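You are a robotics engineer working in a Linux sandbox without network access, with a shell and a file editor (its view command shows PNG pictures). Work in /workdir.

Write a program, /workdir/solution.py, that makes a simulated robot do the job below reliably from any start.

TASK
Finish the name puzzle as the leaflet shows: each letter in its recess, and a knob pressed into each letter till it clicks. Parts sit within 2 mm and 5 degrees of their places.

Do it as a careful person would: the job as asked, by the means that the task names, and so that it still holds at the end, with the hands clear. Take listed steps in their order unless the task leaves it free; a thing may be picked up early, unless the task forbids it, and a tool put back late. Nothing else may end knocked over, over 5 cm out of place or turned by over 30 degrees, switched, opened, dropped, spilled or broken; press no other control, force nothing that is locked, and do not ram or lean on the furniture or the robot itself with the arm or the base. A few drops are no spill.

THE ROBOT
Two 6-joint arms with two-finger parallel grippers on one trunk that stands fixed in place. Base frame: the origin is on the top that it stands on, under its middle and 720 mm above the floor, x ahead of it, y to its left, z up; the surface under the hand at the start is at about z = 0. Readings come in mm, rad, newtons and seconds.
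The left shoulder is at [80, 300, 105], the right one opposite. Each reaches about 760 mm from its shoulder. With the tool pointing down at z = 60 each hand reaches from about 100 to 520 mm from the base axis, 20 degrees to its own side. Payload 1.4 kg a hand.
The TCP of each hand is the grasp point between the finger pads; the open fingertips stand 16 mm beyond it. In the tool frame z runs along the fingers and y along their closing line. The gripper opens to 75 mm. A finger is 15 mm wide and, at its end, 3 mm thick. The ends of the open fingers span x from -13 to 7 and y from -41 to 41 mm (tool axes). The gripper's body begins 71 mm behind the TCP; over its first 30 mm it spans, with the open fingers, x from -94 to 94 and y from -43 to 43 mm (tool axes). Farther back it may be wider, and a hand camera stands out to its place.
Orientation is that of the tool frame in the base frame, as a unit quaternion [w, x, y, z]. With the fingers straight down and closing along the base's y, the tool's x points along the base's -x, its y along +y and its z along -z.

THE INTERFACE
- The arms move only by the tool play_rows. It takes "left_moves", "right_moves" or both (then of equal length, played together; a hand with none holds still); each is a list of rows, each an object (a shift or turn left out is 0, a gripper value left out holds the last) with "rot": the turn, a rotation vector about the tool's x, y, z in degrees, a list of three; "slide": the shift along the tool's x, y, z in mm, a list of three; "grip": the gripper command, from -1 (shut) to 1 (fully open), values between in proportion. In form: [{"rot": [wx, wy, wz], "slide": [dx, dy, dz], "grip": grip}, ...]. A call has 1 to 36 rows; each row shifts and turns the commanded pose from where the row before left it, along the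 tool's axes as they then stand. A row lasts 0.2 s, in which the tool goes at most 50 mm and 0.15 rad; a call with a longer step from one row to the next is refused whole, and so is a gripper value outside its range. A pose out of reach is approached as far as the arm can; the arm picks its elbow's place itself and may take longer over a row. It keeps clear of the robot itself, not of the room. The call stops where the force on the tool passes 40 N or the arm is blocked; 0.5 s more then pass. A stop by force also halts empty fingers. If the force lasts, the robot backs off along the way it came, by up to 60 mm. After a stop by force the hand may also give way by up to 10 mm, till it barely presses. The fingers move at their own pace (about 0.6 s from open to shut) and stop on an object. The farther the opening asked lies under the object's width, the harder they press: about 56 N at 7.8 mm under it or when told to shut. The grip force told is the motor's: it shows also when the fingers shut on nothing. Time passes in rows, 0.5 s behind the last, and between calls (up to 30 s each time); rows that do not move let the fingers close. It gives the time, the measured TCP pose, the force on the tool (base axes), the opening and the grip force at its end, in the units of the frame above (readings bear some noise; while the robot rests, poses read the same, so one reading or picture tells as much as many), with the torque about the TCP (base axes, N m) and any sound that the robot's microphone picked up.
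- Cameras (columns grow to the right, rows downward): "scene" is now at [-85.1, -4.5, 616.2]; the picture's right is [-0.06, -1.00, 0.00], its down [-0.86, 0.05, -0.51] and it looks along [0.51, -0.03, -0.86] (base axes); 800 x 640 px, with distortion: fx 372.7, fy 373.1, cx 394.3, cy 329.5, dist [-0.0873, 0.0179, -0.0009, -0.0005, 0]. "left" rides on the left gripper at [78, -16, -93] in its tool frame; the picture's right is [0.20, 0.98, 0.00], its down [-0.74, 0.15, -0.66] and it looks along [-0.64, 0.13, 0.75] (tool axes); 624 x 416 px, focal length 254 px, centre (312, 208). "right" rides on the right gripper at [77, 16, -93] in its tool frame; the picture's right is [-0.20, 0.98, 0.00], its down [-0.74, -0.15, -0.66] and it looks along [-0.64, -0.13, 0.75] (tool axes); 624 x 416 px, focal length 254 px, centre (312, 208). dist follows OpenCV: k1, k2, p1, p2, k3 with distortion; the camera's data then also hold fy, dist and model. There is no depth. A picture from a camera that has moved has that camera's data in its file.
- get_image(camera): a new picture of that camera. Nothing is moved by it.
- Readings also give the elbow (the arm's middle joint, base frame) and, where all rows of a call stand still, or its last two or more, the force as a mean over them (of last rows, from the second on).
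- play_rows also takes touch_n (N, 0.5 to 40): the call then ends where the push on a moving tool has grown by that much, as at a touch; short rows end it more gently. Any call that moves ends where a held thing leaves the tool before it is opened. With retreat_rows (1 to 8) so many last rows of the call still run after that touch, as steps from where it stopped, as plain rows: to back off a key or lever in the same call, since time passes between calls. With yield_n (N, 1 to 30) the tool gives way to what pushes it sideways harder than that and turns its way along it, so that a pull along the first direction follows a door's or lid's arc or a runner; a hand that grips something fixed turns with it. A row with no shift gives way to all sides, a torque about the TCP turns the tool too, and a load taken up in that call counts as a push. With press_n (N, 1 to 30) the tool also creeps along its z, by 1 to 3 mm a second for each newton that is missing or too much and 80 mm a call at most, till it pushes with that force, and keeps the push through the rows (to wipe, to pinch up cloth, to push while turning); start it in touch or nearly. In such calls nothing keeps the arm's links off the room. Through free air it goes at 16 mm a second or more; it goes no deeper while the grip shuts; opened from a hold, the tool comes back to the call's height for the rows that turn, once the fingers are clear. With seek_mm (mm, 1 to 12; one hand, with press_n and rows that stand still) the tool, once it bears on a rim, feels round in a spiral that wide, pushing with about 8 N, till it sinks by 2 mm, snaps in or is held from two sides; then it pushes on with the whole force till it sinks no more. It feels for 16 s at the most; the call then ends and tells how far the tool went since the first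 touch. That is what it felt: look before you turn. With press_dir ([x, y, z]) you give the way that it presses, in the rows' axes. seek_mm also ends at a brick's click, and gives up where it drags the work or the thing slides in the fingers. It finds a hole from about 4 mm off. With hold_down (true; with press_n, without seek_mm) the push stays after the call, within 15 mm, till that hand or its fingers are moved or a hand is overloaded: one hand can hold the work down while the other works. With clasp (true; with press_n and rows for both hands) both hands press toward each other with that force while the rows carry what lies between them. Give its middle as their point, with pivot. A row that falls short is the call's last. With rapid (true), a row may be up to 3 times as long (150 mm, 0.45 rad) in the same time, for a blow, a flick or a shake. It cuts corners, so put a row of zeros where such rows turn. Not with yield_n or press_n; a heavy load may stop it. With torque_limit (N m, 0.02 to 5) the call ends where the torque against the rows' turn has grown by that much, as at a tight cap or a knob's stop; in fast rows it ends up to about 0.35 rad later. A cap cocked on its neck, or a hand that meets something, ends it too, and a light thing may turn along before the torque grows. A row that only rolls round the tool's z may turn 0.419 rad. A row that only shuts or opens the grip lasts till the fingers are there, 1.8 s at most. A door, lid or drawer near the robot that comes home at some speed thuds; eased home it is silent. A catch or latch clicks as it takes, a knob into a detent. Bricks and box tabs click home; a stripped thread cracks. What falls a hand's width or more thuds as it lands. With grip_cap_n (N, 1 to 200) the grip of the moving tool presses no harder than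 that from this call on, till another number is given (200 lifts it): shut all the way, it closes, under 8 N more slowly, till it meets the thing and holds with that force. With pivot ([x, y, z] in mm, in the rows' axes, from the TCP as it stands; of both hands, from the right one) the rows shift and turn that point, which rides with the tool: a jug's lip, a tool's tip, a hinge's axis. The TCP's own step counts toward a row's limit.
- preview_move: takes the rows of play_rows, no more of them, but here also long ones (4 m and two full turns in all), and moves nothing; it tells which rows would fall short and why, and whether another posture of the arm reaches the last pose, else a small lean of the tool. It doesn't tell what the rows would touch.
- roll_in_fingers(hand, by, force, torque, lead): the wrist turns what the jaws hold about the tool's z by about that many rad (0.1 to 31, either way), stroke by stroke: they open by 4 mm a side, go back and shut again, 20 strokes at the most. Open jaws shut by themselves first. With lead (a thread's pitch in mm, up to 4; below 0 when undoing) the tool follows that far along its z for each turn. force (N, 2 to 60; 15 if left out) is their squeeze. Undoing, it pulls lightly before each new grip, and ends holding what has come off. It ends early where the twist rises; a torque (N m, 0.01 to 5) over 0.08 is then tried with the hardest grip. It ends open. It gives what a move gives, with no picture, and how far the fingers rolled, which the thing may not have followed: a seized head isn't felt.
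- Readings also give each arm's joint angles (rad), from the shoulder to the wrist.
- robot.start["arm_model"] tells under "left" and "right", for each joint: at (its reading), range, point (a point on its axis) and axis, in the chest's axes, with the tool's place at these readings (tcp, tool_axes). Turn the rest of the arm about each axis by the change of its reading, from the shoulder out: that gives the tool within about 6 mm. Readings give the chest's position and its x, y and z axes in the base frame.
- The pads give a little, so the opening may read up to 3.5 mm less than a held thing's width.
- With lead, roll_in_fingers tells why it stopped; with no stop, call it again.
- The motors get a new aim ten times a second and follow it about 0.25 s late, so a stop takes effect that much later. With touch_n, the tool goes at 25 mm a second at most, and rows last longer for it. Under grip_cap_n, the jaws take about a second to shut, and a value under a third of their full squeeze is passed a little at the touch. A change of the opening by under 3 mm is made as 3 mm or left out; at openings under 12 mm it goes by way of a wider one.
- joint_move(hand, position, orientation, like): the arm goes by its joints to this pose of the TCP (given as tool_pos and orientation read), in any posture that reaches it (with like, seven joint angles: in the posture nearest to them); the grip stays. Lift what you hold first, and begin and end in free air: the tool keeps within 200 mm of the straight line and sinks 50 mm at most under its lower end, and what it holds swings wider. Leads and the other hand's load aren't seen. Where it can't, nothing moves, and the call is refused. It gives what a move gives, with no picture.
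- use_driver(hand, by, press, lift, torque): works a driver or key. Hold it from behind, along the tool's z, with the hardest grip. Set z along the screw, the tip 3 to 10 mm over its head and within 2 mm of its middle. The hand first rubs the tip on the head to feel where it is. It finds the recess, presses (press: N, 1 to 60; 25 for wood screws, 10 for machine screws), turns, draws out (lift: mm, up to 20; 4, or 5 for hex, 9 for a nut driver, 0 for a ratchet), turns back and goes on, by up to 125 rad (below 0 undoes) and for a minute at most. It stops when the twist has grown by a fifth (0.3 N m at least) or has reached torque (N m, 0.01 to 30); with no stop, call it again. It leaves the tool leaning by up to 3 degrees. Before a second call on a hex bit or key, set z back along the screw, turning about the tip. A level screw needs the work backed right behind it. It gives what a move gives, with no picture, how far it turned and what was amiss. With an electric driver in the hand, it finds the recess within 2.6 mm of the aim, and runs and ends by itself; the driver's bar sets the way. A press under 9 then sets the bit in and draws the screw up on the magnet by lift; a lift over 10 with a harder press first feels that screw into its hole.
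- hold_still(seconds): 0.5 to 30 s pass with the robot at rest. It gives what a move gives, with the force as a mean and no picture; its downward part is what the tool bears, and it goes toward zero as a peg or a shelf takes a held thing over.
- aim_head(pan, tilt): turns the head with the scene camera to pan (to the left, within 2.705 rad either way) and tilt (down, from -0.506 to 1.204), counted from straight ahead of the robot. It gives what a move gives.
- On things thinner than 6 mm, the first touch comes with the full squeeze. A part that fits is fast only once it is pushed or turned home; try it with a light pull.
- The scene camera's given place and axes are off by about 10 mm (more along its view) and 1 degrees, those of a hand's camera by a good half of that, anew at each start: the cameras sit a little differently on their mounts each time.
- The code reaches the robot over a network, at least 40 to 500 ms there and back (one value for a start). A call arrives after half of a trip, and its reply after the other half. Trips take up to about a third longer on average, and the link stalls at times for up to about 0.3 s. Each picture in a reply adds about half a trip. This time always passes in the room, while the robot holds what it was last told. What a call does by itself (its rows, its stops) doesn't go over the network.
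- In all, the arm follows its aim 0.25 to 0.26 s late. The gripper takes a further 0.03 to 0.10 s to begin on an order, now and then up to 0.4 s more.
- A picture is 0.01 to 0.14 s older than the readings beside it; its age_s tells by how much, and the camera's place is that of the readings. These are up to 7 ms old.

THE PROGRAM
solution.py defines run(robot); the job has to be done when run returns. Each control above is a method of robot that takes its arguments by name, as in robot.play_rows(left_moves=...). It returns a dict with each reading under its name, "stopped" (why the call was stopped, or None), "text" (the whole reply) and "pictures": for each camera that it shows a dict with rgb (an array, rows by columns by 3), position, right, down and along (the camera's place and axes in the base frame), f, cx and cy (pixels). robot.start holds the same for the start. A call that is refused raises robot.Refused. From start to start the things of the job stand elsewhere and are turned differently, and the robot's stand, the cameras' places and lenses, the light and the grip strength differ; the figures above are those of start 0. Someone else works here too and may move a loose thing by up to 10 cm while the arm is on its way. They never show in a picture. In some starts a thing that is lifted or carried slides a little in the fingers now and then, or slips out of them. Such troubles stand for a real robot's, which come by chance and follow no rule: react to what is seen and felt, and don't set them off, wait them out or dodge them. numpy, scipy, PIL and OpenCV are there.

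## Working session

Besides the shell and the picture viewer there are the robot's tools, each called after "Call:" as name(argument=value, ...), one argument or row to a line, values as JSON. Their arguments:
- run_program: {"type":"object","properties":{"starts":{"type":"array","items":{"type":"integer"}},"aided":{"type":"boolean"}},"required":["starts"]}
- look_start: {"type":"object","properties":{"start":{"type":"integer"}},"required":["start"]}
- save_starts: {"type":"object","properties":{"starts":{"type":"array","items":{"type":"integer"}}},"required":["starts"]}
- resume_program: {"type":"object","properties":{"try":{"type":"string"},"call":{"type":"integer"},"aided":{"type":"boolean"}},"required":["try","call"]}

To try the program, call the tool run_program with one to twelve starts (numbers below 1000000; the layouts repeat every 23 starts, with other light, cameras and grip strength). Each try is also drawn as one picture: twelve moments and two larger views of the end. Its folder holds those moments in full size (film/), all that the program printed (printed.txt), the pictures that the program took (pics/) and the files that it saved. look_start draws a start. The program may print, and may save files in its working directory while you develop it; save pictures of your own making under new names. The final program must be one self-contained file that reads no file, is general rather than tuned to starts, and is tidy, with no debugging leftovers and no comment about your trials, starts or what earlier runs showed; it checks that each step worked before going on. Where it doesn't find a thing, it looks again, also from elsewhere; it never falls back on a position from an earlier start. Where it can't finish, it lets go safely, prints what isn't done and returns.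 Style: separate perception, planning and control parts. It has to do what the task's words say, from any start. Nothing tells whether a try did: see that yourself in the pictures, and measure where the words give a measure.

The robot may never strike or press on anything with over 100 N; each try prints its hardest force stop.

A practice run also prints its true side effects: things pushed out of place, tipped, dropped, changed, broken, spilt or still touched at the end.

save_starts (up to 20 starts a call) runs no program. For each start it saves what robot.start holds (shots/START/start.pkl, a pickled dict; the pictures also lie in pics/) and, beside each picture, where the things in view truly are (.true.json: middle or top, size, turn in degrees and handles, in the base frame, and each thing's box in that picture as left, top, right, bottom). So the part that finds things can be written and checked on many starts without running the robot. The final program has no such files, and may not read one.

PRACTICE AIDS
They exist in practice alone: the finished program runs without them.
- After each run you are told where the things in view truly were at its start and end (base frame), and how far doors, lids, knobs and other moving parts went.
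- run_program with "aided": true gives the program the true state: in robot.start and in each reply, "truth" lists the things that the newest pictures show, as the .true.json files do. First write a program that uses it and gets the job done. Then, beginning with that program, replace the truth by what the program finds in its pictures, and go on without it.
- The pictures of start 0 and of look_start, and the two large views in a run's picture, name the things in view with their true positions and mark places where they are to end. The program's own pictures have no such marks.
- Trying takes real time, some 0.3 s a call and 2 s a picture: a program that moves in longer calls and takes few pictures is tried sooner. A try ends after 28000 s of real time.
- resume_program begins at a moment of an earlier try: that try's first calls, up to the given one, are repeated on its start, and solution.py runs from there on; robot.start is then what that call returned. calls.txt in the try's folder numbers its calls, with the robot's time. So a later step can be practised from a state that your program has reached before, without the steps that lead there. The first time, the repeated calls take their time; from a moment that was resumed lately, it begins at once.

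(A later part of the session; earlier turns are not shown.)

```bash
cd /workdir && cat dev/src/40_parts.py dev/src/45_knobs.py
```

```text
# ======================================================================================
# Perception: letters
# ======================================================================================


def letter_outline(name, eye):
    """Edge points of a letter's top for an eye in its frame, and which of them border on something else than its sides."""
    outline = OUTLINES[name]
    points, along, normals = along_sides(outline, 2.0, 1.5)
    steepness = ((eye[:2] - points) * normals).sum(1) / (eye[2] - LETTER_THICKNESS)
    beside = at_height(points + 1.5 * normals, LETTER_THICKNESS)
    past = [beside + (beside - eye) * depth / (eye[2] - LETTER_THICKNESS) for depth in np.linspace(0, LETTER_THICKNESS, 5)]
    free = (steepness <= 0) & np.all([depth_in(outline, points) < -0.5 for points in past], axis=0)
    keep, ring = free | (np.abs(steepness) > 0.2), circle(12)
    points = np.r_[at_height(points[keep], LETTER_THICKNESS - LETTER_BEVEL),
                   at_height(HOLES[name] + HOLE_RADIUS * ring, LETTER_THICKNESS - 0.3)]
    return (points, at_height(np.r_[along[keep], ring[:, ::-1] * [-1, 1]], 0), at_height(np.r_[normals[keep], -ring], 0),
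            np.r_[free[keep], np.ones(len(ring), bool)])


def letter_edges(view, colour, name, pose, reach):
    """Look for the border of a letter's colour and, once close, for the edges between its top and its sides."""
    points, along, outward, on_outline = letter_outline(name, carry(invert(pose), view.eye))
    keep = view.sees(carry(pose, points)) & (on_outline | (reach < 4))
    pixels, normals = view.edge_normals(pose, points[keep], along[keep], outward[keep])
    across = slopes(view.smooth, pixels, normals, reach)
    offsets, peaks = strongest(np.maximum(-across @ TINTS[name], 0) + 0.5 * length(across) * ~on_outline[keep, None])
    found = (peaks > 2.5) & (lookup(colour, pixels + (offsets[:, None] - 2.5) * normals) > 0.15)
    return Edges(points[keep], normals, offsets, found, on_outline[keep])


def fit_letter(view, name, pose, reaches, prior):
    colour = blurred(view.colour(name, 14), 0.8)
    return fit_pose(view, pose, lambda pose, reach: letter_edges(view, colour, name, pose, reach), reaches, prior)


def find_seat(view, name, workplace, is_empty):
    """A letter's pose in its recess as a view has it, by the rims; its neighbours count less, since they have some play."""
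    filled = [Letter(letter.name, seat_pose(workplace.base, letter.name)) for letter in workplace.letters.values()
              if (not is_empty if letter.name == name else letter.seated)]
    empty = [other for other in NAME if all(letter.name != other for letter in filled)]
    colours = {letter.name: blurred(view.colour(letter.name, 14), 0.8) for letter in filled
               if 0 < abs(RECESS_PLACES[letter.name] - RECESS_PLACES[name]) < 140}
    bare, to_base = view.without(filled), invert(seat_pose(np.eye(4), name))

    def measure(seat, reach):
        sets = [rim_edges(bare, empty, seat @ to_base, reach).picked(to_base)]
        for other, colour in colours.items():
            frame = seat_pose(to_base, other)
            sets.append(letter_edges(view, colour, other, seat @ frame, reach).picked(frame, 2 + 4 * is_empty))
        return Edges(*map(np.concatenate, zip(*sets)))
    seat = seat_pose(workplace.base, name)
    fit = fit_pose(view, seat, measure, (6, 4, 3, 2, 2), trust((1.5, 1.5, 0.7), 0.003))
    trace("      seat", fit.support, fit.count, D(invert(seat) @ fit.pose))  #DEV
    return fit.pose if fit.support > 0.45 and fit.count >= 12 else seat


def letter_template(name, angle, sweep, cell, half):
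    """A letter seen in its top's plane, where its foot seems swept aside: 1 on it, -1 beside it."""
    top = carry(turn(Z, angle), at_height(OUTLINES[name], 0))[:, :2]
    body = np.zeros((2 * half + 1,) * 2, np.uint8)
    for share in np.linspace(0, 1, 6):
        fill(body, (top + share * sweep) / cell + half)
    return ((2.0 * body - cv2.dilate(body, np.ones((11, 11)))) / body.sum()).astype(np.float32)


def find_letter(view, name, workplace, near, radius):
    """The best fit of a letter that lies within a radius of a place, or None."""
    cell, half, window = 1.5, 38, 50
    frame = shift(at_height(near, BOARD_TOP + LETTER_THICKNESS))
    colour, seen = view.flattened(np.minimum(2 * view.colour(name), 1), frame, (radius + window * cell,) * 2, cell)
    evidence = ((2 * colour - 1) * seen).astype(np.float32)
    heaps = (cv2.blur(colour * seen, (27, 27)) - cv2.blur(colour * seen, (91, 91)))[window:-window, window:-window]
    trials = []
    for _ in range(4):
        _, height, _, (column, row) = cv2.minMaxLoc(heaps)
        cv2.circle(heaps, (column, row), 22, 0.0, -1)
        spot = place(frame) + [column * cell - radius, row * cell - radius, 0]
        if height < 0.12 or not workplace.in_work_area(spot):
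            continue
        patch = evidence[row:row + 2 * window + 1, column:column + 2 * window + 1]
        sweep = (view.eye - spot)[:2] * LETTER_THICKNESS / (view.eye[2] - BOARD_TOP)
        for angle in np.arange(0, 360, 8) * DEG:
            scores = cv2.matchTemplate(patch, letter_template(name, angle, sweep, cell, half), cv2.TM_CCORR)
            _, score, _, corner = cv2.minMaxLoc(scores)
            top = spot + at_height((np.array(corner) + half - window) * cell, 0)
            top += (view.eye - top) * (workplace.floor(top) - BOARD_TOP) / (view.eye - top)[2]
            trials.append((score, shift(top - LETTER_THICKNESS * Z) @ turn(Z, angle)))
    fits = []
    for score, pose in sorted(trials, key=lambda trial: -trial[0])[:4]:
        if score > 0.25:
            reach = np.clip(round(5 * view.scale(place(pose))), 3, 9)
            fits.append(fit_letter(view, name, pose, (reach, reach, 4, 3, 2, 2), trust((20, 20, 4), (0.1, 0.1, 0.3))))
    fits = [fit for fit in fits if fit.support > 0.62 and fit.count >= 45]
    return max(fits, key=lambda fit: fit.count * fit.support, default=None)


def seat_misfit(view, name, workplace):
    """How far a letter's corners seem to be from their places in the recess, in units of what a view can tell."""
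    seat = find_seat(view, name, workplace, False)
    fit = fit_letter(view, name, seat, (6, 4, 3, 2, 2), trust(3, 0.05))
    corners = at_height(OUTLINES[name], LETTER_THICKNESS)
    misses, sights = carry(fit.pose, corners) - carry(seat, corners), unit(view.eye - carry(seat, corners))
    misfit = np.hypot(length(np.cross(misses, sights)) / 0.7, (misses * sights).sum(1) / 1.8).max()
    trace("   recess", name, fit.support, fit.count, D(invert(seat) @ fit.pose), misses[:, 2].max(), "misfit", misfit)  #DEV
    return misfit if fit.support > 0.6 and fit.count >= 35 else np.inf


def sighting_error(view, workplace, point):
    """How far from where it is thought to be a view shows the seated letter nearest to a point."""
    letter = min((letter for letter in workplace.letters.values() if letter.seated), key=lambda letter: length(letter.middle - point))
    fit = fit_letter(view, letter.name, letter.pose, (6, 4, 3, 2, 2), trust((2, 2, 1.5), (0.005, 0.005, 0.02)))
    trace("   sighted", letter.name, fit.support, fit.count, place(fit.pose) - place(letter.pose))  #DEV
    return (place(fit.pose) - place(letter.pose)) * (fit.support > 0.7 and fit.count >= 20)


def find_held_letter(view, name, tool, expected):
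    """The pose in the tool's frame of a letter between the fingers, which may have slid; or None."""
    fits = []
    for reaches, turns in (((7, 5, 3, 2, 2), (0.015, 0.06, 0.015)), ((14, 10, 7, 5, 3, 2, 2), (0.08, 0.25, 0.1))):
        prior = trust_moved(trust((reaches[0] / 2, 0.6, reaches[0] / 3), turns), expected)
        fits.append(fit_letter(view, name, tool @ expected, reaches, prior))
        trace("      held", fits[-1].support, fits[-1].count, D(expected @ invert(tool @ expected) @ fits[-1].pose @ invert(expected)))  #DEV
    fit = fits[int(fits[1].count > 1.15 * fits[0].count)]
    return invert(tool) @ fit.pose if fit.support > 0.4 and fit.count >= 25 else None


def find_clutter(view, workplace):
    """Outlines of the heaps of cloth on the table; they have the Z's colour, but are too big for it."""
    frame = workplace.base @ shift([0, -110, BOARD_TOP - BASE_TOP])
    flat, seen = view.flattened(view.colour("Z", 10), frame, (760, 190), 2.0)
    cloth = cv2.morphologyEx(((flat > 0.3) & seen).astype(np.uint8), cv2.MORPH_CLOSE, np.ones((5, 5)))
    outlines = cv2.findContours(cv2.morphologyEx(cloth, cv2.MORPH_OPEN, np.ones((19, 19))), cv2.RETR_EXTERNAL, cv2.CHAIN_APPROX_SIMPLE)[0]
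    return [carry(frame, at_height(hull(outline) * 2 - [760, 190], 0))[:, :2]
            for outline in outlines if cv2.contourArea(outline) * 4 > 5000]


# ======================================================================================
# Perception: knobs
# ======================================================================================


def knob_surface():
    """Rows (z, radius, slant of the normal) along a knob's profile, its rims included."""
    steps = np.diff(KNOB_PROFILE, axis=0)
    slants = np.arctan2(-steps[:, 1], steps[:, 0])
    rows = [(*(corner + share * step), slant) for corner, step, slant in zip(KNOB_PROFILE, steps, slants)
            for share in np.arange(0.2, length(step), 0.4) / length(step)]
    rims = zip(KNOB_PROFILE, np.r_[-np.pi / 2, slants], np.r_[slants, np.pi / 2])
    return np.array(rows + [(*corner, slant) for corner, first, last in rims for slant in np.arange(first, last, 0.02)])


KNOB_SURFACE = knob_surface()


def knob_outline(eye):
    """Points, directions and normals of a knob's outline for an eye in its frame."""
    z, radius, slant = np.tile(KNOB_SURFACE, (2, 1)).T
    cosine = (radius - np.tan(slant) * (eye[2] - z)) / max(length(eye[:2]), 1e-6)
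    around = np.arctan2(eye[1], eye[0]) + np.repeat([-1, 1], len(z) // 2) * np.arccos(np.clip(cosine, -1, 1))
    outward = np.c_[np.cos(around), np.sin(around)]
    points = at_height(outward * radius[:, None], z)[np.abs(cosine) < 1]
    normals = at_height(outward * np.cos(slant)[:, None], np.sin(slant))[np.abs(cosine) < 1]
    spaced = np.unique(np.round(points / 1.3) @ [1, 100, 10000], return_index=True)[1]
    points, normals = points[spaced], normals[spaced]
    sights = unit(eye - points)
    ray = (points + 0.4 * normals)[:, None] + np.arange(-24, 25, 1.5)[:, None] * sights[:, None]
    free = np.all(length(ray[..., :2]) > np.interp(ray[..., 2], *KNOB_PROFILE.T, left=0, right=0), axis=1)
    return points[free], np.cross(normals, sights)[free], normals[free]


def opponents(image):
    """A picture's brightness, and how much each pixel is warm and is green."""
    return np.log(image + 25) @ np.array([(1 / 3, 1.5, -0.75), (1 / 3, 0, 1.5), (1 / 3, -1.5, -0.75)], np.float32)


def edge_field(image, floor):
    """The directions of edges, doubled, as vectors whose length is near 1 on a clear edge."""
    down, right = np.gradient(image, axis=(0, 1))
    energy = (down ** 2 + right ** 2).sum(2)
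    doubled = np.dstack([(right ** 2 - down ** 2).sum(2), (2 * right * down).sum(2)])
    return (doubled / (0.6 * energy + 0.4 * blurred(energy, 2) + floor ** 2)[..., None]).astype(np.float32)


def sharp_edges(view):
    """The field of sharp edges, less the even grain of the wood."""
    channels = opponents(view.rgb)
    field = edge_field(blurred(channels, 0.8) - blurred(channels, 3), 0.02) * (view.hidden == 0)[..., None]
    return field - blurred(field, 8)


def doubled(normals):
    return np.c_[normals[:, 0] ** 2 - normals[:, 1] ** 2, 2 * normals.prod(1)]


def match_knob(view, field, poses, radius):
    """The best score of some knob poses, each slid within a radius, with that pose and its slide in pixels."""
    middle = carry(poses[0], KNOB_MIDDLE)
    reach, half = (int(size * view.scale(middle)) + 1 for size in (radius, 26))
    centre = np.round(view.pixels(middle)).astype(int)
    patch = cv2.warpAffine(field, np.c_[np.eye(2), reach + half - centre], (2 * (reach + half) + 1,) * 2)
    matches = []
    for pose in poses:
        pixels, normals = view.edge_normals(pose, *knob_outline(carry(invert(pose), view.eye)))
        columns, rows = np.clip(np.round(pixels).astype(int) - centre + half, 0, 2 * half).T
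        template = np.zeros((2 * half + 1, 2 * half + 1, 2), np.float32)
        np.add.at(template, (rows, columns), doubled(normals))
        _, total, _, corner = cv2.minMaxLoc(cv2.matchTemplate(patch, template, cv2.TM_CCORR))
        matches.append((total - 0.22 * len(pixels), total / len(pixels), pose, np.array(corner) - reach))
    return max(matches, key=lambda match: match[0])[1:]


def fit_knob(view, pose, reaches, prior, expected=None):
    """Fit a knob to the edges around it."""
    def measure(pose, reach):
        points, along, outward = knob_outline(carry(invert(pose), view.eye))
        keep = view.sees(carry(pose, points))
        pixels, normals = view.edge_normals(pose, points[keep], along[keep], outward[keep])
        across = slopes(view.smooth, pixels, normals, reach)
        offsets, peaks = strongest(np.hypot(length(across), 2 * (across[..., 0] - across[..., 2])))
        return Edges(points[keep], normals, offsets, peaks > 4, np.ones(keep.sum()))
    return fit_pose(view, pose, measure, reaches, prior, expected)


def knob_agreement(view, field, pose):
    """The points of a knob's outline that are in sight, and how well the picture's edges follow each."""
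    points, along, outward = knob_outline(carry(invert(pose), view.eye))
    pixels, normals = view.edge_normals(pose, points, along, outward)
    agreement = np.max([(lookup(field, pixels + step * normals) * doubled(normals)).sum(1) for step in (-0.6, 0, 0.6)], axis=0)
    return points[view.shows(pixels)], np.minimum(agreement, 1)[view.shows(pixels)]


def knob_likeness(view, field, pose):
    """How clearly a knob shows at a pose: it has edges on all sides and the colour of wood."""
    points, agreement = knob_agreement(view, field, pose)
    sideways = points @ np.cross(Z, carry(invert(pose), view.eye)) > 0
    quarters = 2 * (points[:, 2] > KNOB_MIDDLE[2] - 2) + sideways
    scores = np.sort([agreement[quarters == quarter].sum() / max((quarters == quarter).sum(), 4) for quarter in range(4)])
    red, green, blue = np.percentile(lookup(view.smooth, view.pixels(carry(pose, np.outer(np.arange(-3, 19), Z)))), 30, axis=0)
    wooden = red > 40 and 0.25 < blue / red < 0.93 and 0.2 < (green - blue) / (red - blue) < 0.95
    return (scores.mean() + scores[:2].mean()) / 2 * wooden


def knob_spots(view, workplace, near, radius):
    """Places within a radius where edges of many directions lie close together, the likeliest first."""
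    frame = shift(at_height(near, BOARD_TOP + 4))
    flat, seen = view.flattened(view.smooth, frame, (radius, radius))
    field = edge_field(blurred(opponents(flat), 1.2), 0.02) * cv2.erode(seen.astype(np.uint8), np.ones((5, 5)))[..., None]
    corners = blurred(length(field), 8) - length(blurred(field, 8))
    rows, columns = np.nonzero((corners == cv2.dilate(corners, np.ones((25, 25)))) & (corners > 0.05) & seen)
    spots = place(frame) + at_height(np.c_[columns, rows][np.argsort(-corners[rows, columns])] - radius, 0)
    steep = view.eye[2] - spots[:, 2] > 0.5 * length(view.eye - spots)
    return spots[steep & workplace.in_work_area(spots)]


def settled(view, pose, workplace):
    """A lying knob's pose, moved along the lines of sight till it rests on the floor, where that is even."""
    ends = carry(pose, np.outer([0, KNOB_SHOULDER], Z))
    floors = np.r_[workplace.floor(ends, -2), workplace.floor(ends, 2)]
    if np.ptp(floors) > 0:
        return pose
    head, shoulder = view.on_plane(view.pixels(ends), floors[0] + HEAD_RADIUS - [0, KNOB_SHOULDER * np.sin(KNOB_DROOP)])
    return lying_knob(head, np.arctan2(*(shoulder - head)[1::-1]))


def find_standing_knob(view, field, mouth):
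    """The knob that stands in a hole; its clarity is low if there is none."""
    pose = standing_knob(mouth)
    if not view.sees(carry(pose, Knob.shell)).all():
        return Knob(pose, 0.0)
    slide = match_knob(view, field, pose[None], 5)[2]
    ends = view.on_plane(view.pixels(place(pose)) + np.array([0 * slide, slide]), pose[2, 3])
    fit = fit_knob(view, shift(ends[1] - ends[0]) @ pose, (2, 2), trust((3, 3, 0.7), 0.01))
    return Knob(fit.pose, knob_likeness(view, field, fit.pose))


def find_knobs(view, workplace, near, radius, on_base=False):
    """The loose knobs that stand in the stands, or lie within a radius of a place."""
    field, found = sharp_edges(view), []
    standing = [find_standing_knob(view, field, mouth) for mouth in workplace.stands]
    if any(knob.clarity for knob in standing): trace("   stands", np.array([knob.clarity for knob in standing]))  #DEV
    kept = [knob for knob in standing if knob.clarity > 0.5]
    for knob in kept:
        view.hide_part(knob)
    view.hide_things(workplace, base_too=not on_base)
    field = sharp_edges(view)
    for spot in knob_spots(view, workplace, near, radius)[:40 if on_base else 16]:
        middle = view.on_plane(view.pixels(spot), workplace.floor(spot) + HEAD_RADIUS - 0.8)
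        score, pose, slide = match_knob(view, field, lying_knob(middle, np.arange(0, 360, 12) * DEG) @ shift(-KNOB_MIDDLE), 17)
        if score > 0.3:
            ends = view.on_plane(view.pixels(middle) + np.array([0 * slide, slide]), middle[2])
            fit = fit_knob(view, shift(ends[1] - ends[0]) @ pose, (3, 2, 2), trust((3, 5, 5), (0.3, 0.15, 0.01)))
            found.append(Knob(settled(view, fit.pose, workplace), knob_likeness(view, field, fit.pose)))
    for knob in sorted(found, key=lambda knob: -knob.clarity):
        if knob.clarity > 0.39 and all(length(knob.middle - other.middle) > 14 for other in kept):
            kept.append(knob)
    return kept


def find_knob_again(view, expected):
    """The pose of a knob that is still within some mm of where it was, at the same height; or None."""
    field = sharp_edges(view)
    slide = match_knob(view, field, expected[None], 5)[2]
    ends = view.on_plane(view.pixels(place(expected)) + np.array([0 * slide, slide]), expected[2, 3])
    prior = trust_moved(trust((3, 3, 0.3), (0.03, 0.03, 0.1)), shift(-place(expected)) @ expected) + trust(100, (1, 1, 0.01))
    fit = fit_knob(view, shift(ends[1] - ends[0]) @ expected, (3, 2, 2), prior)
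    agreement = knob_agreement(view, field, fit.pose)[1]
    trace("      again", agreement.mean(), len(agreement), fit.support)  #DEV
    return fit.pose if len(agreement) >= 20 and agreement.mean() > 0.36 else None


def find_held_knob(view, tool, expected):
    """The pose in the tool's frame of a knob between the fingers, however it has swung; or None."""
    field, head = sharp_edges(view), shift(place(expected) * [1, 0, 1])
    found = []
    for swings, radius, bonus in ((np.array([swing_of(expected)]), 1.5, 2), (np.arange(-12, 113, 4) * DEG, 4, 0),
                                  (np.arange(-96, -12, 8) * DEG, 3, 0)):
        _, pose, slide = match_knob(view, field, tool @ head @ turn(Y, swings), radius)
        slid = shift(view.pose[:3, :2] @ slide / view.scale(place(pose))) @ pose
        prior = trust_moved(trust((1.8, 0.7, 0.8), 1), turn(Y, swing_of(invert(tool) @ pose))) + trust(100, (0.08, 0.2, 0.01))
        fit = fit_knob(view, slid, (2, 2, 2), prior, pose)
        agreement = knob_agreement(view, field, fit.pose)[1]
        trace("      held", agreement.mean(), len(agreement), fit.support, place(invert(tool) @ fit.pose), swing_of(invert(tool) @ fit.pose) / DEG)  #DEV
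        found.append(((agreement - 0.3).sum() + bonus, agreement.mean(), invert(tool) @ fit.pose))
    _, clearness, held = max(found, key=lambda option: option[0])
    return held if clearness > 0.35 else None
```

```bash
cd /workdir && cat dev/src/50_planning.py
```

```text
# ======================================================================================
# Planning: free room and paths
# ======================================================================================


RANDOM = np.random.default_rng(0)


class Obstacles:
    """Distances to the things on the table, which are kept as outlines with a height each."""
    CORNER = np.array([-120.0, -820.0])
    SHAPE = (1900, 660)

    def __init__(self, workplace, without=()):
        self.workplace = workplace
        layers = {}

        def add(outline, top):
            fill(layers.setdefault(top, np.ones(self.SHAPE, np.uint8)), outline - self.CORNER, 0)
        for outline in workplace.clutter:
            add(outline, 28.0)
            add(outline.mean(0) + 0.75 * (outline - outline.mean(0)), 75.0)
        for free, part in itertools.product(layers.values(), workplace.parts):  # cloth gives way where a part is to be taken
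            fill(free, part.middle[:2] + 52 * circle(24) - self.CORNER)
        add(workplace.on_table(BASE_OUTLINE), BASE_TOP)
        add(workplace.on_table(STOPS_OUTLINE), STOP_TOP)
        for stand in STAND_PLACES:
            add(workplace.on_table(stand + STAND_OUTLINE), STAND_TOP)
        for part in workplace.parts:
            for outline, _, top in [] if part in without else part.solids():
                add(outline, 3.0 * np.ceil(top / 3 - 0.2))
        add(48 * circle(24), 700.0)
        for hand in HANDS:
            add(arm_foot(hand)[:2] + 52 * circle(24), 160.0)
        self.layers = {top: cv2.distanceTransform(free, cv2.DIST_L2, 5) for top, free in layers.items()}

    def to_things(self, points):
        cells = np.clip(np.nan_to_num(points[..., :2] - self.CORNER + 0.5), 0, np.array(self.SHAPE[::-1]) - 1).astype(int)
        gaps = []
        for top, distances in self.layers.items():
            beside, above = distances[cells[..., 1], cells[..., 0]], points[..., 2] - top
            gaps.append(np.where(beside > 0, np.hypot(beside, np.maximum(above, 0)), above))
        return np.min(gaps, axis=0)

    def to_floor(self, points):
        return points[..., 2] - np.minimum(self.workplace.floor(points, 2.0), BOARD_TOP)

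    def to_shelf(self, points):
        back, z = carry(invert(self.workplace.base), points)[..., 1] - SHELF_FRONT, points[..., 2]
        level = np.maximum(np.maximum(SHELF_UNDERSIDE - z, z - SHELF_TOP), 0)
        leaflet = (z - SHELF_TOP) * np.sin(LEAFLET_LEAN) - back * np.cos(LEAFLET_LEAN)
        return np.minimum(np.hypot(np.maximum(-back, 0), level), np.where(z > SHELF_TOP, leaflet, np.inf))

    def room(self, poses, balls):
        """The least distance of balls that ride on poses to anything."""
        points = carry(poses, balls[:, :3])
        gaps = np.minimum(np.minimum(self.to_things(points), self.to_floor(points)), self.to_shelf(points))
        return (gaps - balls[:, 3]).min(axis=-1)

    def room_of_arm(self, chain, joints, opening):
        """The room of the arm and of the hand, without its fingertips."""
        _, fore, wrist, tool = chain.links(joints)
        hand_balls = np.vstack([body_balls(chain.hand), *finger_balls(opening).reshape(2, -1, 4)[:, -6:]])
        return np.min([self.room(tool, hand_balls), self.room(wrist, WRIST_BALLS), self.room(fore, FOREARM_BALLS[1:]),
                       chain.own_room(joints, opening)], axis=0)

    def room_of_all(self, chain, joints, opening, load=NO_LOAD):
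        """The room of the arm, its fingers, and the balls that cover its load."""
        balls = np.vstack([finger_balls(opening), load])
        return np.minimum(self.room_of_arm(chain, joints, opening), self.room(chain.tool(joints), balls))


def joint_line(start, end, step):
    count = max(1, int(np.ceil(np.abs(end - start).max() / step)))
    return np.linspace(start, end, count + 1)


def joint_distance(start, end):
    return length((end - start) * [1.0, 1.0, 1.0, 0.6, 0.6, 0.35])


def plan_path(start, goal, room, margin):
    """Joint waypoints from start to goal with a margin of room, less only near the ends; or None."""
    at_ends = room(np.array([start, goal]))

    def advance(a, b):
        """The free part of the line from a to b."""
        line = joint_line(a, b, 0.02)
        allowed = np.minimum(at_ends[0] + 40 * joint_distance(line, start), at_ends[1] + 40 * joint_distance(line, goal))
        blocked = room(line) < np.minimum(margin, allowed - 1.5)
        return line[:max(1, blocked.argmax() - 3)] if blocked.any() else line

    def is_free(a, b):
        return np.array_equal(advance(a, b)[-1], b)

    def grow(tree, target):
        """Add a branch toward a target to a tree, which is a list of paths from its root."""
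        path = min(tree, key=lambda path: joint_distance(path[-1], target))
        line = advance(path[-1], target)
        if len(line) > 1:
            tree.append(path + [line[-1]])
            return tree[-1]
        return None

    def shortened(path):
        for _ in range(60):
            if len(path) > 2:
                first, last = np.sort(RANDOM.choice(len(path) - 1, 2, replace=False))
                a, b = (path[k] + RANDOM.uniform() * (path[k + 1] - path[k]) for k in (first, last))
                for trial in ([], [a], [b], [a, b]):
                    trial = [path[first], *trial, path[last + 1]]
                    if len(trial) <= last - first + 2 and all(map(is_free, trial, trial[1:])):
                        path = path[:first] + trial + path[last + 2:]
                        break
        return path
    if is_free(start, goal):
        return [start, goal]
    trees = [[start]], [[goal]]
    for attempt in range(700):
        spread = RANDOM.uniform(0.05, 0.25 + attempt / 500) * np.array([0.6, 1, 1, 1, 0.7, 0.5])
        target = start + RANDOM.uniform(-0.1, 1.1) * (goal - start) + spread * RANDOM.normal(size=6)
        branch = grow(trees[attempt % 2], np.clip(target, JOINT_LOW + 0.08, JOINT_HIGH - 0.08))
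        other = branch and grow(trees[1 - attempt % 2], branch[-1])
        if other and np.array_equal(other[-1], branch[-1]):
            path = branch + other[-2::-1]
            return shortened(path[::-1] if attempt % 2 else path)
    return None


# ======================================================================================
# Planning: viewpoints
# ======================================================================================


def viewpoints(arm, aims, distances, obstacles, margin, count):
    """Joints and camera poses from which a hand's camera looks down at one of some points."""
    chain, mount = arm.chain, arm.camera_on_tool
    tools = (turn(Z, RANDOM.uniform(-np.pi, np.pi, count)) @ FINGERS_DOWN
             @ turn(Y, RANDOM.uniform(-20 * DEG, 35 * DEG, count)) @ turn(X, RANDOM.uniform(-25 * DEG, 25 * DEG, count)))
    cameras = tools @ mount
    sights = cameras[:, :3, :3] @ unit(np.array([0.0, -0.33, 1.0]))
    cameras[:, :3, 3] = aims[RANDOM.integers(len(aims), size=count)] - sights * RANDOM.uniform(*distances, (count, 1))
    joints = chain.joints_for(cameras @ invert(mount))
    keep = (joint_room(joints) > 0.1) & (sights[:, 2] < -0.6)
    joints, cameras = joints[keep], cameras[keep]
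    keep = obstacles.room_of_all(chain, joints, FULL_OPENING) > margin
    return joints[keep], cameras[keep]


def coverage(lens, cameras, points, farthest):
    """Which points each camera would see, from near enough and steeply enough."""
    local = carry(invert(cameras), points)
    steep = place(cameras)[:, 2:] - points[:, 2] > 0.6 * length(local)
    return lens.shows(lens.project(local), 25) & (length(local) < farthest) & steep


def calibration_views(arm, obstacles, count):
    """Joints from which a hand sees much of the base, in postures that differ widely."""
    marks = carry(obstacles.workplace.base, [(u, v, 0) for u in np.linspace(-150, 150, 16) for v in (-28, 28)])
    joints, cameras = viewpoints(arm, marks, (170, 330), obstacles, 32, 4000)
    seen = coverage(arm.lens, cameras, marks, 380).sum(1)
    joints, seen = joints[seen >= 0.7 * seen.max(initial=1)], seen[seen >= 0.7 * seen.max(initial=1)]
    if not len(joints):
        return []
    chosen = [joints[seen.argmax()]]
    while len(chosen) < count:
        chosen.append(joints[np.min([joint_distance(joints, other) for other in chosen], axis=0).argmax()])
    tour = [chosen.pop(0)]
    while chosen:
        tour.append(chosen.pop(int(joint_distance(np.array(chosen), tour[-1]).argmin())))
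    return tour


def close_view(arms, part, obstacles, used):
    """The first of some arms that can see a part from near by, and not from a place already used, with its joints; or None."""
    points = part.middle + 1.5 * (carry(part.pose, part.shell) - part.middle)
    for farthest, arm in itertools.product((220, 330), arms):
        joints, cameras = viewpoints(arm, part.middle[None], (140, farthest), obstacles, 16, 2500)
        keep = coverage(arm.lens, cameras, points, farthest + 70).all(axis=1)
        sights = place(cameras) - part.middle
        costs = length(sights) / 100 - 3 * unit(sights)[:, 2] + 0.5 * np.abs(joints[:, 5])
        costs += sum(3 * np.exp(-length(place(cameras) - eye) / 50) for eye in used)
        if keep.any():
            return arm, joints[keep][costs[keep].argmin()]
    return None


def side_view(arm, obstacles):
    """Joints from which a hand sees the table beside the board, from high over whatever may lie there."""
    cells = carry(obstacles.workplace.base, [(-SIDE[arm.hand] * u, v, -12) for u in range(440, 720, 30) for v in range(-260, 0, 30)])
    joints, cameras = viewpoints(arm, cells, (290, 420), obstacles, 30, 6000)
    return joints[(coverage(arm.lens, cameras, cells, 520).sum(1) * (place(cameras)[:, 2] > 270)).argmax()]


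def survey_cells(workplace, margin):
    """Points that cover the board, and the table within a margin of it."""
    (left, near), (right, far) = BOARD_OUTLINE[0] - margin, BOARD_OUTLINE[2] + [margin, 10]
    cells = carry(workplace.base, [(u, v, -6) for u in np.arange(left, right + 1, 20) for v in np.arange(far, near - 1, -20)])
    return cells[np.all([length(cells - arm_foot(hand)) > 85 for hand in HANDS], axis=0) & (length(cells) > 85)]


def survey_views(arms, cells, obstacles):
    """Few views that show all the cells: each is an arm, its joints, and the middle of the cells that it adds."""
    options, seen = [], []
    for arm in arms:
        joints, cameras = viewpoints(arm, cells, (170, 290), obstacles, 20, 6000)
        options += [(arm, posture) for posture in joints]
        seen.append(coverage(arm.lens, cameras, cells, 310))
    seen, chosen = np.vstack(seen), []
    while seen.sum(1).max(initial=0) > 1:
        best = seen.sum(1).argmax()
        chosen.append((*options[best], cells[seen[best]].mean(axis=0)))
        cells, seen = cells[~seen[best]], seen[:, ~seen[best]]
    return chosen


def parking_joints(hand):
    """A posture out of the way, with the hand high and turned off to its own side."""
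    return np.array([SIDE[hand] * 1.45, -0.25, 1.55, 1.2, 0.0, 0.0])
```

```bash
cd /workdir && cat dev/src/55_moves.py
```

```text
# ======================================================================================
# Planning: grasps, and moves from one place to another
# ======================================================================================

# Where a letter can be pinched: middle, direction of the closing line in degrees, width, and a cost.
PINCHES = {
    "H": [(0, 0, 0, 46, 0), (0, 16, 0, 46, 0.5), (0, -16, 0, 46, 0.5), (15.5, 0, 90, 56, 0.7), (-15.5, 0, 90, 56, 0.7)],
    "A": [(-2.2, -20.8, 16.9, 49.8, 0.6), (2.2, -20.8, -16.9, 49.8, 0.6), (9.8, 0, 90, 56, 0.6), (-9.8, 0, 90, 56, 0.6)],
    "Z": [(0, 0, 90, 56, 0), (12, 0, 90, 56, 0.5), (-12, 0, 90, 56, 0.5), (0, 21, 0, 44, 0.9), (0, -21, 0, 44, 0.9)],
    "E": [(-2, 0, 90, 56, 0), (11, 0, 90, 56, 0.6), (-13, 0, 90, 56, 0.5), (0, 21.4, 0, 42, 0.9), (0, -21.4, 0, 42, 0.9)],
    "L": [(-12, 0, 0, 16, 0.3), (-12, 16, 0, 16, 1.0), (-12, 0, 90, 56, 0.2), (0, -20.4, 0, 40, 0.6),
          (10, -20.4, 90, 15.2, 1.1)]}
PINCH_DEPTH = 7.5
HOVER = 30.0


@dataclass(eq=False)
class Grasp:
    """A tool pose in a part's frame; the fingers come and go with a gap on each side."""
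    tool: np.ndarray
    width: float
    gap: float
    cost: float
    exact: bool = True  # false where it will only do for laying the part down again


@dataclass
class Move:
    """One arm takes a part and brings it to its final place, or to one for a new grasp."""
    arm: object
    grasp: Grasp
    goal: np.ndarray  # a letter's pose at the end
    final: bool
    cost: float


def letter_grasps(name):
    grasps = []
    for (x, y, direction, width, cost), flip, skew, tilt in itertools.product(
            PINCHES[name], (0, 180), (0, -12, 12), np.arange(-48, 37, 6) * DEG):
        tips = shift([x, y, LETTER_THICKNESS - PINCH_DEPTH + 6 * abs(np.sin(tilt))])
        tool = tips @ turn(Z, (direction + flip + skew - 90) * DEG) @ FINGERS_DOWN @ turn(Y, tilt) @ shift([-1.2, 0, -FINGER_END])
        grasps += [Grasp(tool, width, gap + 2 * bool(skew), cost + 5 * (tilt - 0.2) ** 2 + 1.5 * bool(skew) + extra,
                         exact=not skew and tilt > -15 * DEG) for gap, extra in ((7.5, 0), (4.0, 0.6))]
    return grasps


def posture_costs(chain, tools, openings, obstacles, rise):
    """How awkward tool poses are, when they are reached from a height above; inf where impossible."""
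    joints = chain.joints_for(np.array([tools, raised(tools, rise / 2), raised(tools, rise)]))
    slack = joint_room(joints).min(axis=0)
    costs = np.full(len(tools), np.inf)
    for opening in np.unique(openings):
        chosen = (slack > 0.04) & (openings == opening)
        if chosen.any():
            arm_room = obstacles.room_of_arm(chain, joints[:, chosen], opening).min(axis=0)
            finger_room = obstacles.room(tools[chosen], finger_balls(opening))
            cost = np.exp(-slack[chosen] / 0.12) + 3 * np.exp(-arm_room / 8) + 2 * np.exp(-finger_room / 2)
            costs[chosen] = np.where((arm_room > 4) & (finger_room > 1), cost, np.inf)
    return costs


def strain(arm, point):
    """The cost of fine work far from an arm's foot, where the arm gives most."""
    return max(length((point - arm_foot(arm.hand))[:2]) - 380, 0) ** 2 / 50 ** 2


def grasp_costs(chain, grasps, pose, obstacles, gap=None, rise=HOVER):
    """The costs of holding a part at a pose with each of some grasps."""
    openings = np.array([grasp.width + 2 * (gap or grasp.gap) for grasp in grasps])
    return posture_costs(chain, pose @ np.array([grasp.tool for grasp in grasps]), openings, obstacles, rise)


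def free_spots(obstacles, radius):
    """Places on the board where a part can be laid down, those between the arms first."""
    grid = carry(obstacles.workplace.base, [(u, v, BOARD_TOP - BASE_TOP) for u in np.arange(-380, 381, 20)
                                            for v in np.arange(radius - 136, 30, 10)])
    spots = grid[obstacles.to_things(grid) > radius + 5]
    awkward = np.max([length(spots - arm_foot(hand)) for hand in HANDS], axis=0) - np.minimum(obstacles.to_things(spots), 70)
    chosen = []
    for spot in spots[np.argsort(awkward)]:
        if len(chosen) < 8 and all(length(spot - other) > 38 for other in chosen):
            chosen.append(spot)
    return chosen


def best_of(grasps, costs, count):
    order = [k for k in np.argsort(costs)[:count] if np.isfinite(costs[k])]
    return [grasps[k] for k in order], costs[order]


def letter_pick_cost(arm, letter, obstacles):
    grasps = letter_grasps(letter.name)
    return (grasp_costs(arm.chain, grasps, letter.pose, obstacles) + [grasp.cost for grasp in grasps]).min()


def plan_letter(letter, arms, obstacles):
    """The possible moves of a letter: into its recess, or to a spot from where that can be done."""
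    grasps = letter_grasps(letter.name)
    own = np.array([grasp.cost for grasp in grasps])
    inexact = np.array([0 if grasp.exact else np.inf for grasp in grasps])
    seats = [seat_pose(obstacles.workplace.base, letter.name) @ turn(Z, angle) for angle in (0, np.pi)[:1 + (letter.name in "HZ")]]
    picks = {arm: own + grasp_costs(arm.chain, grasps, letter.pose, obstacles) + strain(arm, letter.middle) / 2 for arm in arms}
    moves, endings = [], []
    for arm, seat in itertools.product(arms, seats):
        setting = own + inexact + grasp_costs(arm.chain, grasps, seat, obstacles, gap=3.0) + strain(arm, place(seat))
        moves += [Move(arm, grasp, seat, True, cost) for grasp, cost in zip(grasps, picks[arm] + setting)]
        endings.append((arm, *best_of(grasps, setting, 12)))
    if min(move.cost for move in moves) > 5:
        starts = [(arm, *best_of(grasps, picks[arm], 6)) for arm in arms]
        for spot, angle in itertools.product(free_spots(obstacles, 36), np.arange(0, 360, 45) * DEG):
            relay = shift(spot) @ turn(Z, angle)
            onward = min([(costs + grasp_costs(arm.chain, options, relay, obstacles)).min()
                          for arm, options, costs in endings if options], default=np.inf)
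            for arm, options, costs in starts:
                if options and np.isfinite(onward):
                    costs = costs + grasp_costs(arm.chain, options, relay, obstacles, gap=3.0) + onward + 3
                    moves += [Move(arm, grasp, relay, False, cost) for grasp, cost in zip(options, costs)]
    return [move for move in moves if np.isfinite(move.cost)]


# A knob is taken by its head.  If it was lying, it is then swung into line with the fingers:
# in a light grip, its tip is pushed against an upright face.
GOOD_SWING = 8 * DEG
SWING_SLACK = 10 * DEG
GOOD_HOLD = shift([0, 0, 11.5]) @ turn(Y, GOOD_SWING)
AT_FINGERTIPS = shift([1.2, 0, FINGER_END - KNOB_PROFILE[0, 0]])
LOW_HOVER = 20.0
WALL_PARITY = 0


def is_in_line(held):
    return abs(swing_of(held) - GOOD_SWING) < SWING_SLACK


def attitudes(yaws, tilts, leans):
    """Tool attitudes: fingers down, turned, tilted about their closing line and leant along it."""
    yaw, tilt, lean = np.reshape(np.meshgrid(yaws, tilts, leans), (3, -1))
    return turn(Z, yaw) @ FINGERS_DOWN @ turn(X, lean) @ turn(Y, tilt)


def fingertips(opening):
    """The corners of the fingers' ends, in the tool frame."""
    corners = np.array([(x, y, FINGER_END) for x in (-4.8, 7.2) for y in (0, 2.6)])
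    return np.vstack([finger_points(corners, side, opening) for side in (-1, 1)])


def knob_grasps(knob, workplace):
    """Ways to take a knob by its head, with the fingers as far down as the floor lets them."""
    head, axis = place(knob.pose), knob.pose[:3, 2]
    if axis[2] < -0.8:
        turns = attitudes(np.arange(0, 360, 15) * DEG, np.arange(-18, 1, 6) * DEG, np.array([0, -15, 15]) * DEG)
    else:
        yaws = np.arctan2(axis[1], axis[0]) + np.add.outer([0, 180], [0, -14, 14]).ravel() * DEG
        turns = attitudes(yaws, np.arange(-40, 25, 8) * DEG, np.array([0, -10, 10, -18, 18, -25, 25, -31, 31]) * DEG)
    tools = shift(head) @ turns @ shift(-np.outer(1.2 - 8 * turns[:, 2, 0], X) - FINGER_END * Z)

    def depths(opening):
        tips = carry(tools, fingertips(opening))
        return np.minimum((tips[..., 2] - workplace.floor(tips, 1.5)).min(axis=1) / -tools[:, 2, 2], HEAD_RADIUS)
    shut, grasps = depths(2 * HEAD_RADIUS), []
    pegs = np.swapaxes(turns[:, :3, :3], 1, 2) @ axis
    costs = (3 * (1 + turns[:, 2, 2]) + 5 * np.abs(pegs[:, 1]) + 0.25 * np.maximum(5.5 - shut, 0) ** 2
             + np.abs(np.arctan2(pegs[:, 0], pegs[:, 2]) - GOOD_SWING))
    for gap, extra in ((7.0, 0), (3.5, 0.8)):
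        depth = np.minimum(depths(2 * (HEAD_RADIUS + gap)), shut)
        for k in np.flatnonzero((depth > -0.2) & (shut > 2) & (np.abs(pegs[:, 1]) < 0.3)):
            tool = invert(knob.pose) @ tools[k] @ shift(depth[k] * Z)
            grasps.append(Grasp(tool, 2 * HEAD_RADIUS, gap, costs[k] + extra + 0.3 * (shut[k] - depth[k]), shut[k] > 2.8))
    return grasps


def knob_picks(arm, knob, obstacles, count):
    """An arm's best grasps of a knob, and their costs."""
    grasps = knob_grasps(knob, obstacles.workplace)
    if not grasps:
        return [], np.zeros(0)
    costs = grasp_costs(arm.chain, grasps, raised(knob.pose, 2.5), obstacles, rise=LOW_HOVER)
    return best_of(grasps, costs + [grasp.cost for grasp in grasps] + strain(arm, knob.middle) / 2, count)


def knob_pick_cost(arm, knob, obstacles):
    return knob_picks(arm, knob, obstacles, 1)[1].min(initial=np.inf)


def upright_faces(workplace):
    """Frames for a knob's tip on the faces that it can be swung against, with x into the face."""
    (end, side), height = STOPS_OUTLINE[2], BOARD_TOP + 1.0 - BASE_TOP
    faces = [(-end, v, 0) for v in (-22, 0, 22)] + [(u, -side, 90) for u in range(-140, 141, 20)]
    stops = [workplace.base @ turn(Z, half) @ shift([u, v, height]) @ turn(Z, angle * DEG) for u, v, angle in faces for half in (0, np.pi)]
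    sides = [letter.pose @ shift([*point, RECESS_DEPTH + 4.5]) @ turn(Z, np.arctan2(-normal[1], -normal[0]))
             for letter in workplace.letters.values() if letter.seated
             for point, _, normal in zip(*along_sides(OUTLINES[letter.name], 14, 7))]
    return np.array(sides if sum(letter.has_knob for letter in workplace.letters.values()) % 2 == WALL_PARITY else stops)


def pivot_path(face, held, lean, shares):
    """Tool poses that swing a held knob about its tip: first from a lean till it is upright, then the tool about its head."""
    excess = swing_of(held) - GOOD_SWING
    leans = np.sign(excess) * np.maximum(min(abs(excess), lean) - abs(excess) * shares, 0)
    tips = shift(np.outer(1.2 * np.abs(np.sin(leans)) - 2.7, X)) @ turn(Z, np.pi * (excess > 0)) @ FINGERS_DOWN
    return face @ (tips @ turn(Y, leans) @ shift(-KNOB_TIP * Z) @ turn(Y, excess * (shares - 1) - GOOD_SWING) @ shift(-place(held)))


def plan_pivot(arm, held, obstacles):
    """The best way to swing a held knob: its cost, the face, and the lean to begin with; a steep knob slips off least."""
    best, excess = (np.inf, None, None), abs(swing_of(held) - GOOD_SWING)
    faces = upright_faces(obstacles.workplace)
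    faces = faces[obstacles.to_things(carry(faces, [(-16, 0, 8), (-28, 0, 8)])).min(axis=1) > 11]
    strains = np.array([strain(arm, spot) / 2 for spot in place(faces)])
    leans = np.unique(np.clip(np.arange(22, 65, 7) * DEG, excess - 45 * DEG, excess))
    for lean, skew in itertools.product(leans, np.array([0, -25, 25]) * DEG):
        tools = pivot_path((faces @ turn(Z, skew) @ shift(2 * X))[:, None], held, lean, np.array([0, lean / excess, 1])).reshape(-1, 4, 4)
        costs = posture_costs(arm.chain, tools, np.full(len(tools), 16.0), obstacles, 14).reshape(-1, 3).mean(axis=1)
        costs += strains + abs(skew) + (lean / (42 * DEG)) ** 3
        if costs.min(initial=np.inf) < best[0]:
            best = (costs.min(), faces[costs.argmin()] @ turn(Z, skew), lean)
    return best


def plan_insertion(arm, held, mouth, obstacles):
    """The cost of the best tool pose that has a held knob pressed into a hole, and that pose."""
    tools = standing_knob(mouth @ turn(Z, np.arange(0, 360, 10) * DEG)) @ invert(held)
    costs = posture_costs(arm.chain, tools, np.full(len(tools), 26.0), obstacles, HOVER) + strain(arm, place(mouth))
    return costs.min(), tools[costs.argmin()]


def plan_knob(knob, mouth, arms, obstacles, count):
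    """The best few moves of a knob for each arm: on to a hole, or to a spot for a better grasp."""
    endings = {arm: plan_insertion(arm, GOOD_HOLD, mouth, obstacles)[0] for arm in arms}
    relay, moves = 6 + min(endings.values()), []
    for arm in arms:
        for grasp, cost in zip(*knob_picks(arm, knob, obstacles, count)):
            held = invert(grasp.tool)
            onward = endings[arm] if grasp.exact and swing_of(held) > -15 * DEG else np.inf  # else the head hides the peg
            if onward < relay and not is_in_line(held):
                onward += plan_pivot(arm, held, obstacles)[0]
            moves.append(Move(arm, grasp, None, onward < relay, cost + min(onward, relay)))
    return moves


def plan_laying(arm, obstacles):
    """The tool pose at which a held part lies on the board at a free spot; or None."""
    if isinstance(arm.part, Knob):
        tilt = np.copysign(np.pi / 2 - KNOB_DROOP, swing_of(arm.held)) - swing_of(arm.held)
    else:
        tilt = -swing_of(arm.held @ FINGERS_DOWN)
    turns = attitudes(np.arange(0, 360, 30) * DEG, [tilt, np.clip(tilt, -25 * DEG, 20 * DEG)], [0])
    shell = carry(arm.held, arm.part.shell)
    lowest = carry(turns, np.vstack([shell, fingertips(arm.opening)]))[..., 2].min(axis=1)
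    turns = shift(-at_height(carry(turns, shell.mean(axis=0)), lowest)) @ turns
    askew = np.abs(np.arcsin(turns[:, 2, 0]) + tilt)
    best = (np.inf, None)
    for rank, spot in enumerate(free_spots(obstacles, 34)):
        tools = shift(spot) @ turns
        costs = posture_costs(arm.chain, raised(tools, 3), np.full(len(tools), arm.opening + 10), obstacles, HOVER)
        costs += 8 * askew + 0.3 * rank + RANDOM.uniform(0, 0.5)
        best = min(best, (costs.min(), tools[costs.argmin()]), key=lambda option: option[0])
    return best[1]


def plan_push(part, arms, obstacles, pick_cost):
    """For a part that can't be taken as it lies: an arm, and where its shut fingers begin and end a push; or None."""
    floor = obstacles.workplace.floor
    balls, radii = carry(part.pose, part.balls[:, :3]), part.balls[:, 3]
    centre = np.average(balls, axis=0, weights=radii ** 3)
    turns = attitudes(np.arange(0, 360, 15) * DEG, np.array([0, -15, -30]) * DEG, np.array([0, -20, 20, -32, 32, -42, 42]) * DEG)
    best = (np.inf, None)
    for way in at_height(circle(12), 0):
        in_lane = np.abs((balls - centre) @ np.cross(Z, way)) < radii + 6
        touch = centre - way * (3 + ((centre - balls) @ way + radii)[in_lane].max())
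        for distance in (14, 28, 50):
            passing = at_height(balls, part.middle[2]) + np.multiply.outer(np.linspace(0.4, 1, 4) * distance, way)[:, None]
            if (obstacles.to_things(passing) < radii - 2).any() or floor(passing).max() > floor(balls).max():
                break
            pushed = replace(part, pose=shift(distance * way + (floor(centre + distance * way) - floor(centre)) * Z) @ part.pose)
            onward = min(pick_cost(arm, pushed, obstacles) for arm in arms) + distance / 25 + RANDOM.uniform(0, 0.5)
            if onward >= best[0]:
                continue
            stroke = touch + np.outer([-7, distance / 2, distance], way)
            tools = shift(stroke[:, None]) @ turns @ shift([-1.2, 0, -FINGER_END])
            tips = carry(tools, fingertips(0))
            tools = shift(np.outer((floor(tips, 1.5) - tips[..., 2]).max(axis=(0, 2)) + 2, Z)) @ tools
            for arm in arms:
                costs = posture_costs(arm.chain, tools.reshape(-1, 4, 4), np.zeros(3 * len(turns)), obstacles, LOW_HOVER)
                costs = costs.reshape(3, -1).mean(axis=0) + 3 * (1 + turns[:, 2, 2]) + 2 * np.abs(turns[:, :3, 0] @ way) + onward
                if costs.min() < best[0]:
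                    best = (costs.min(), (arm, *tools[[0, 2], costs.argmin()]))
    return best[1]
```

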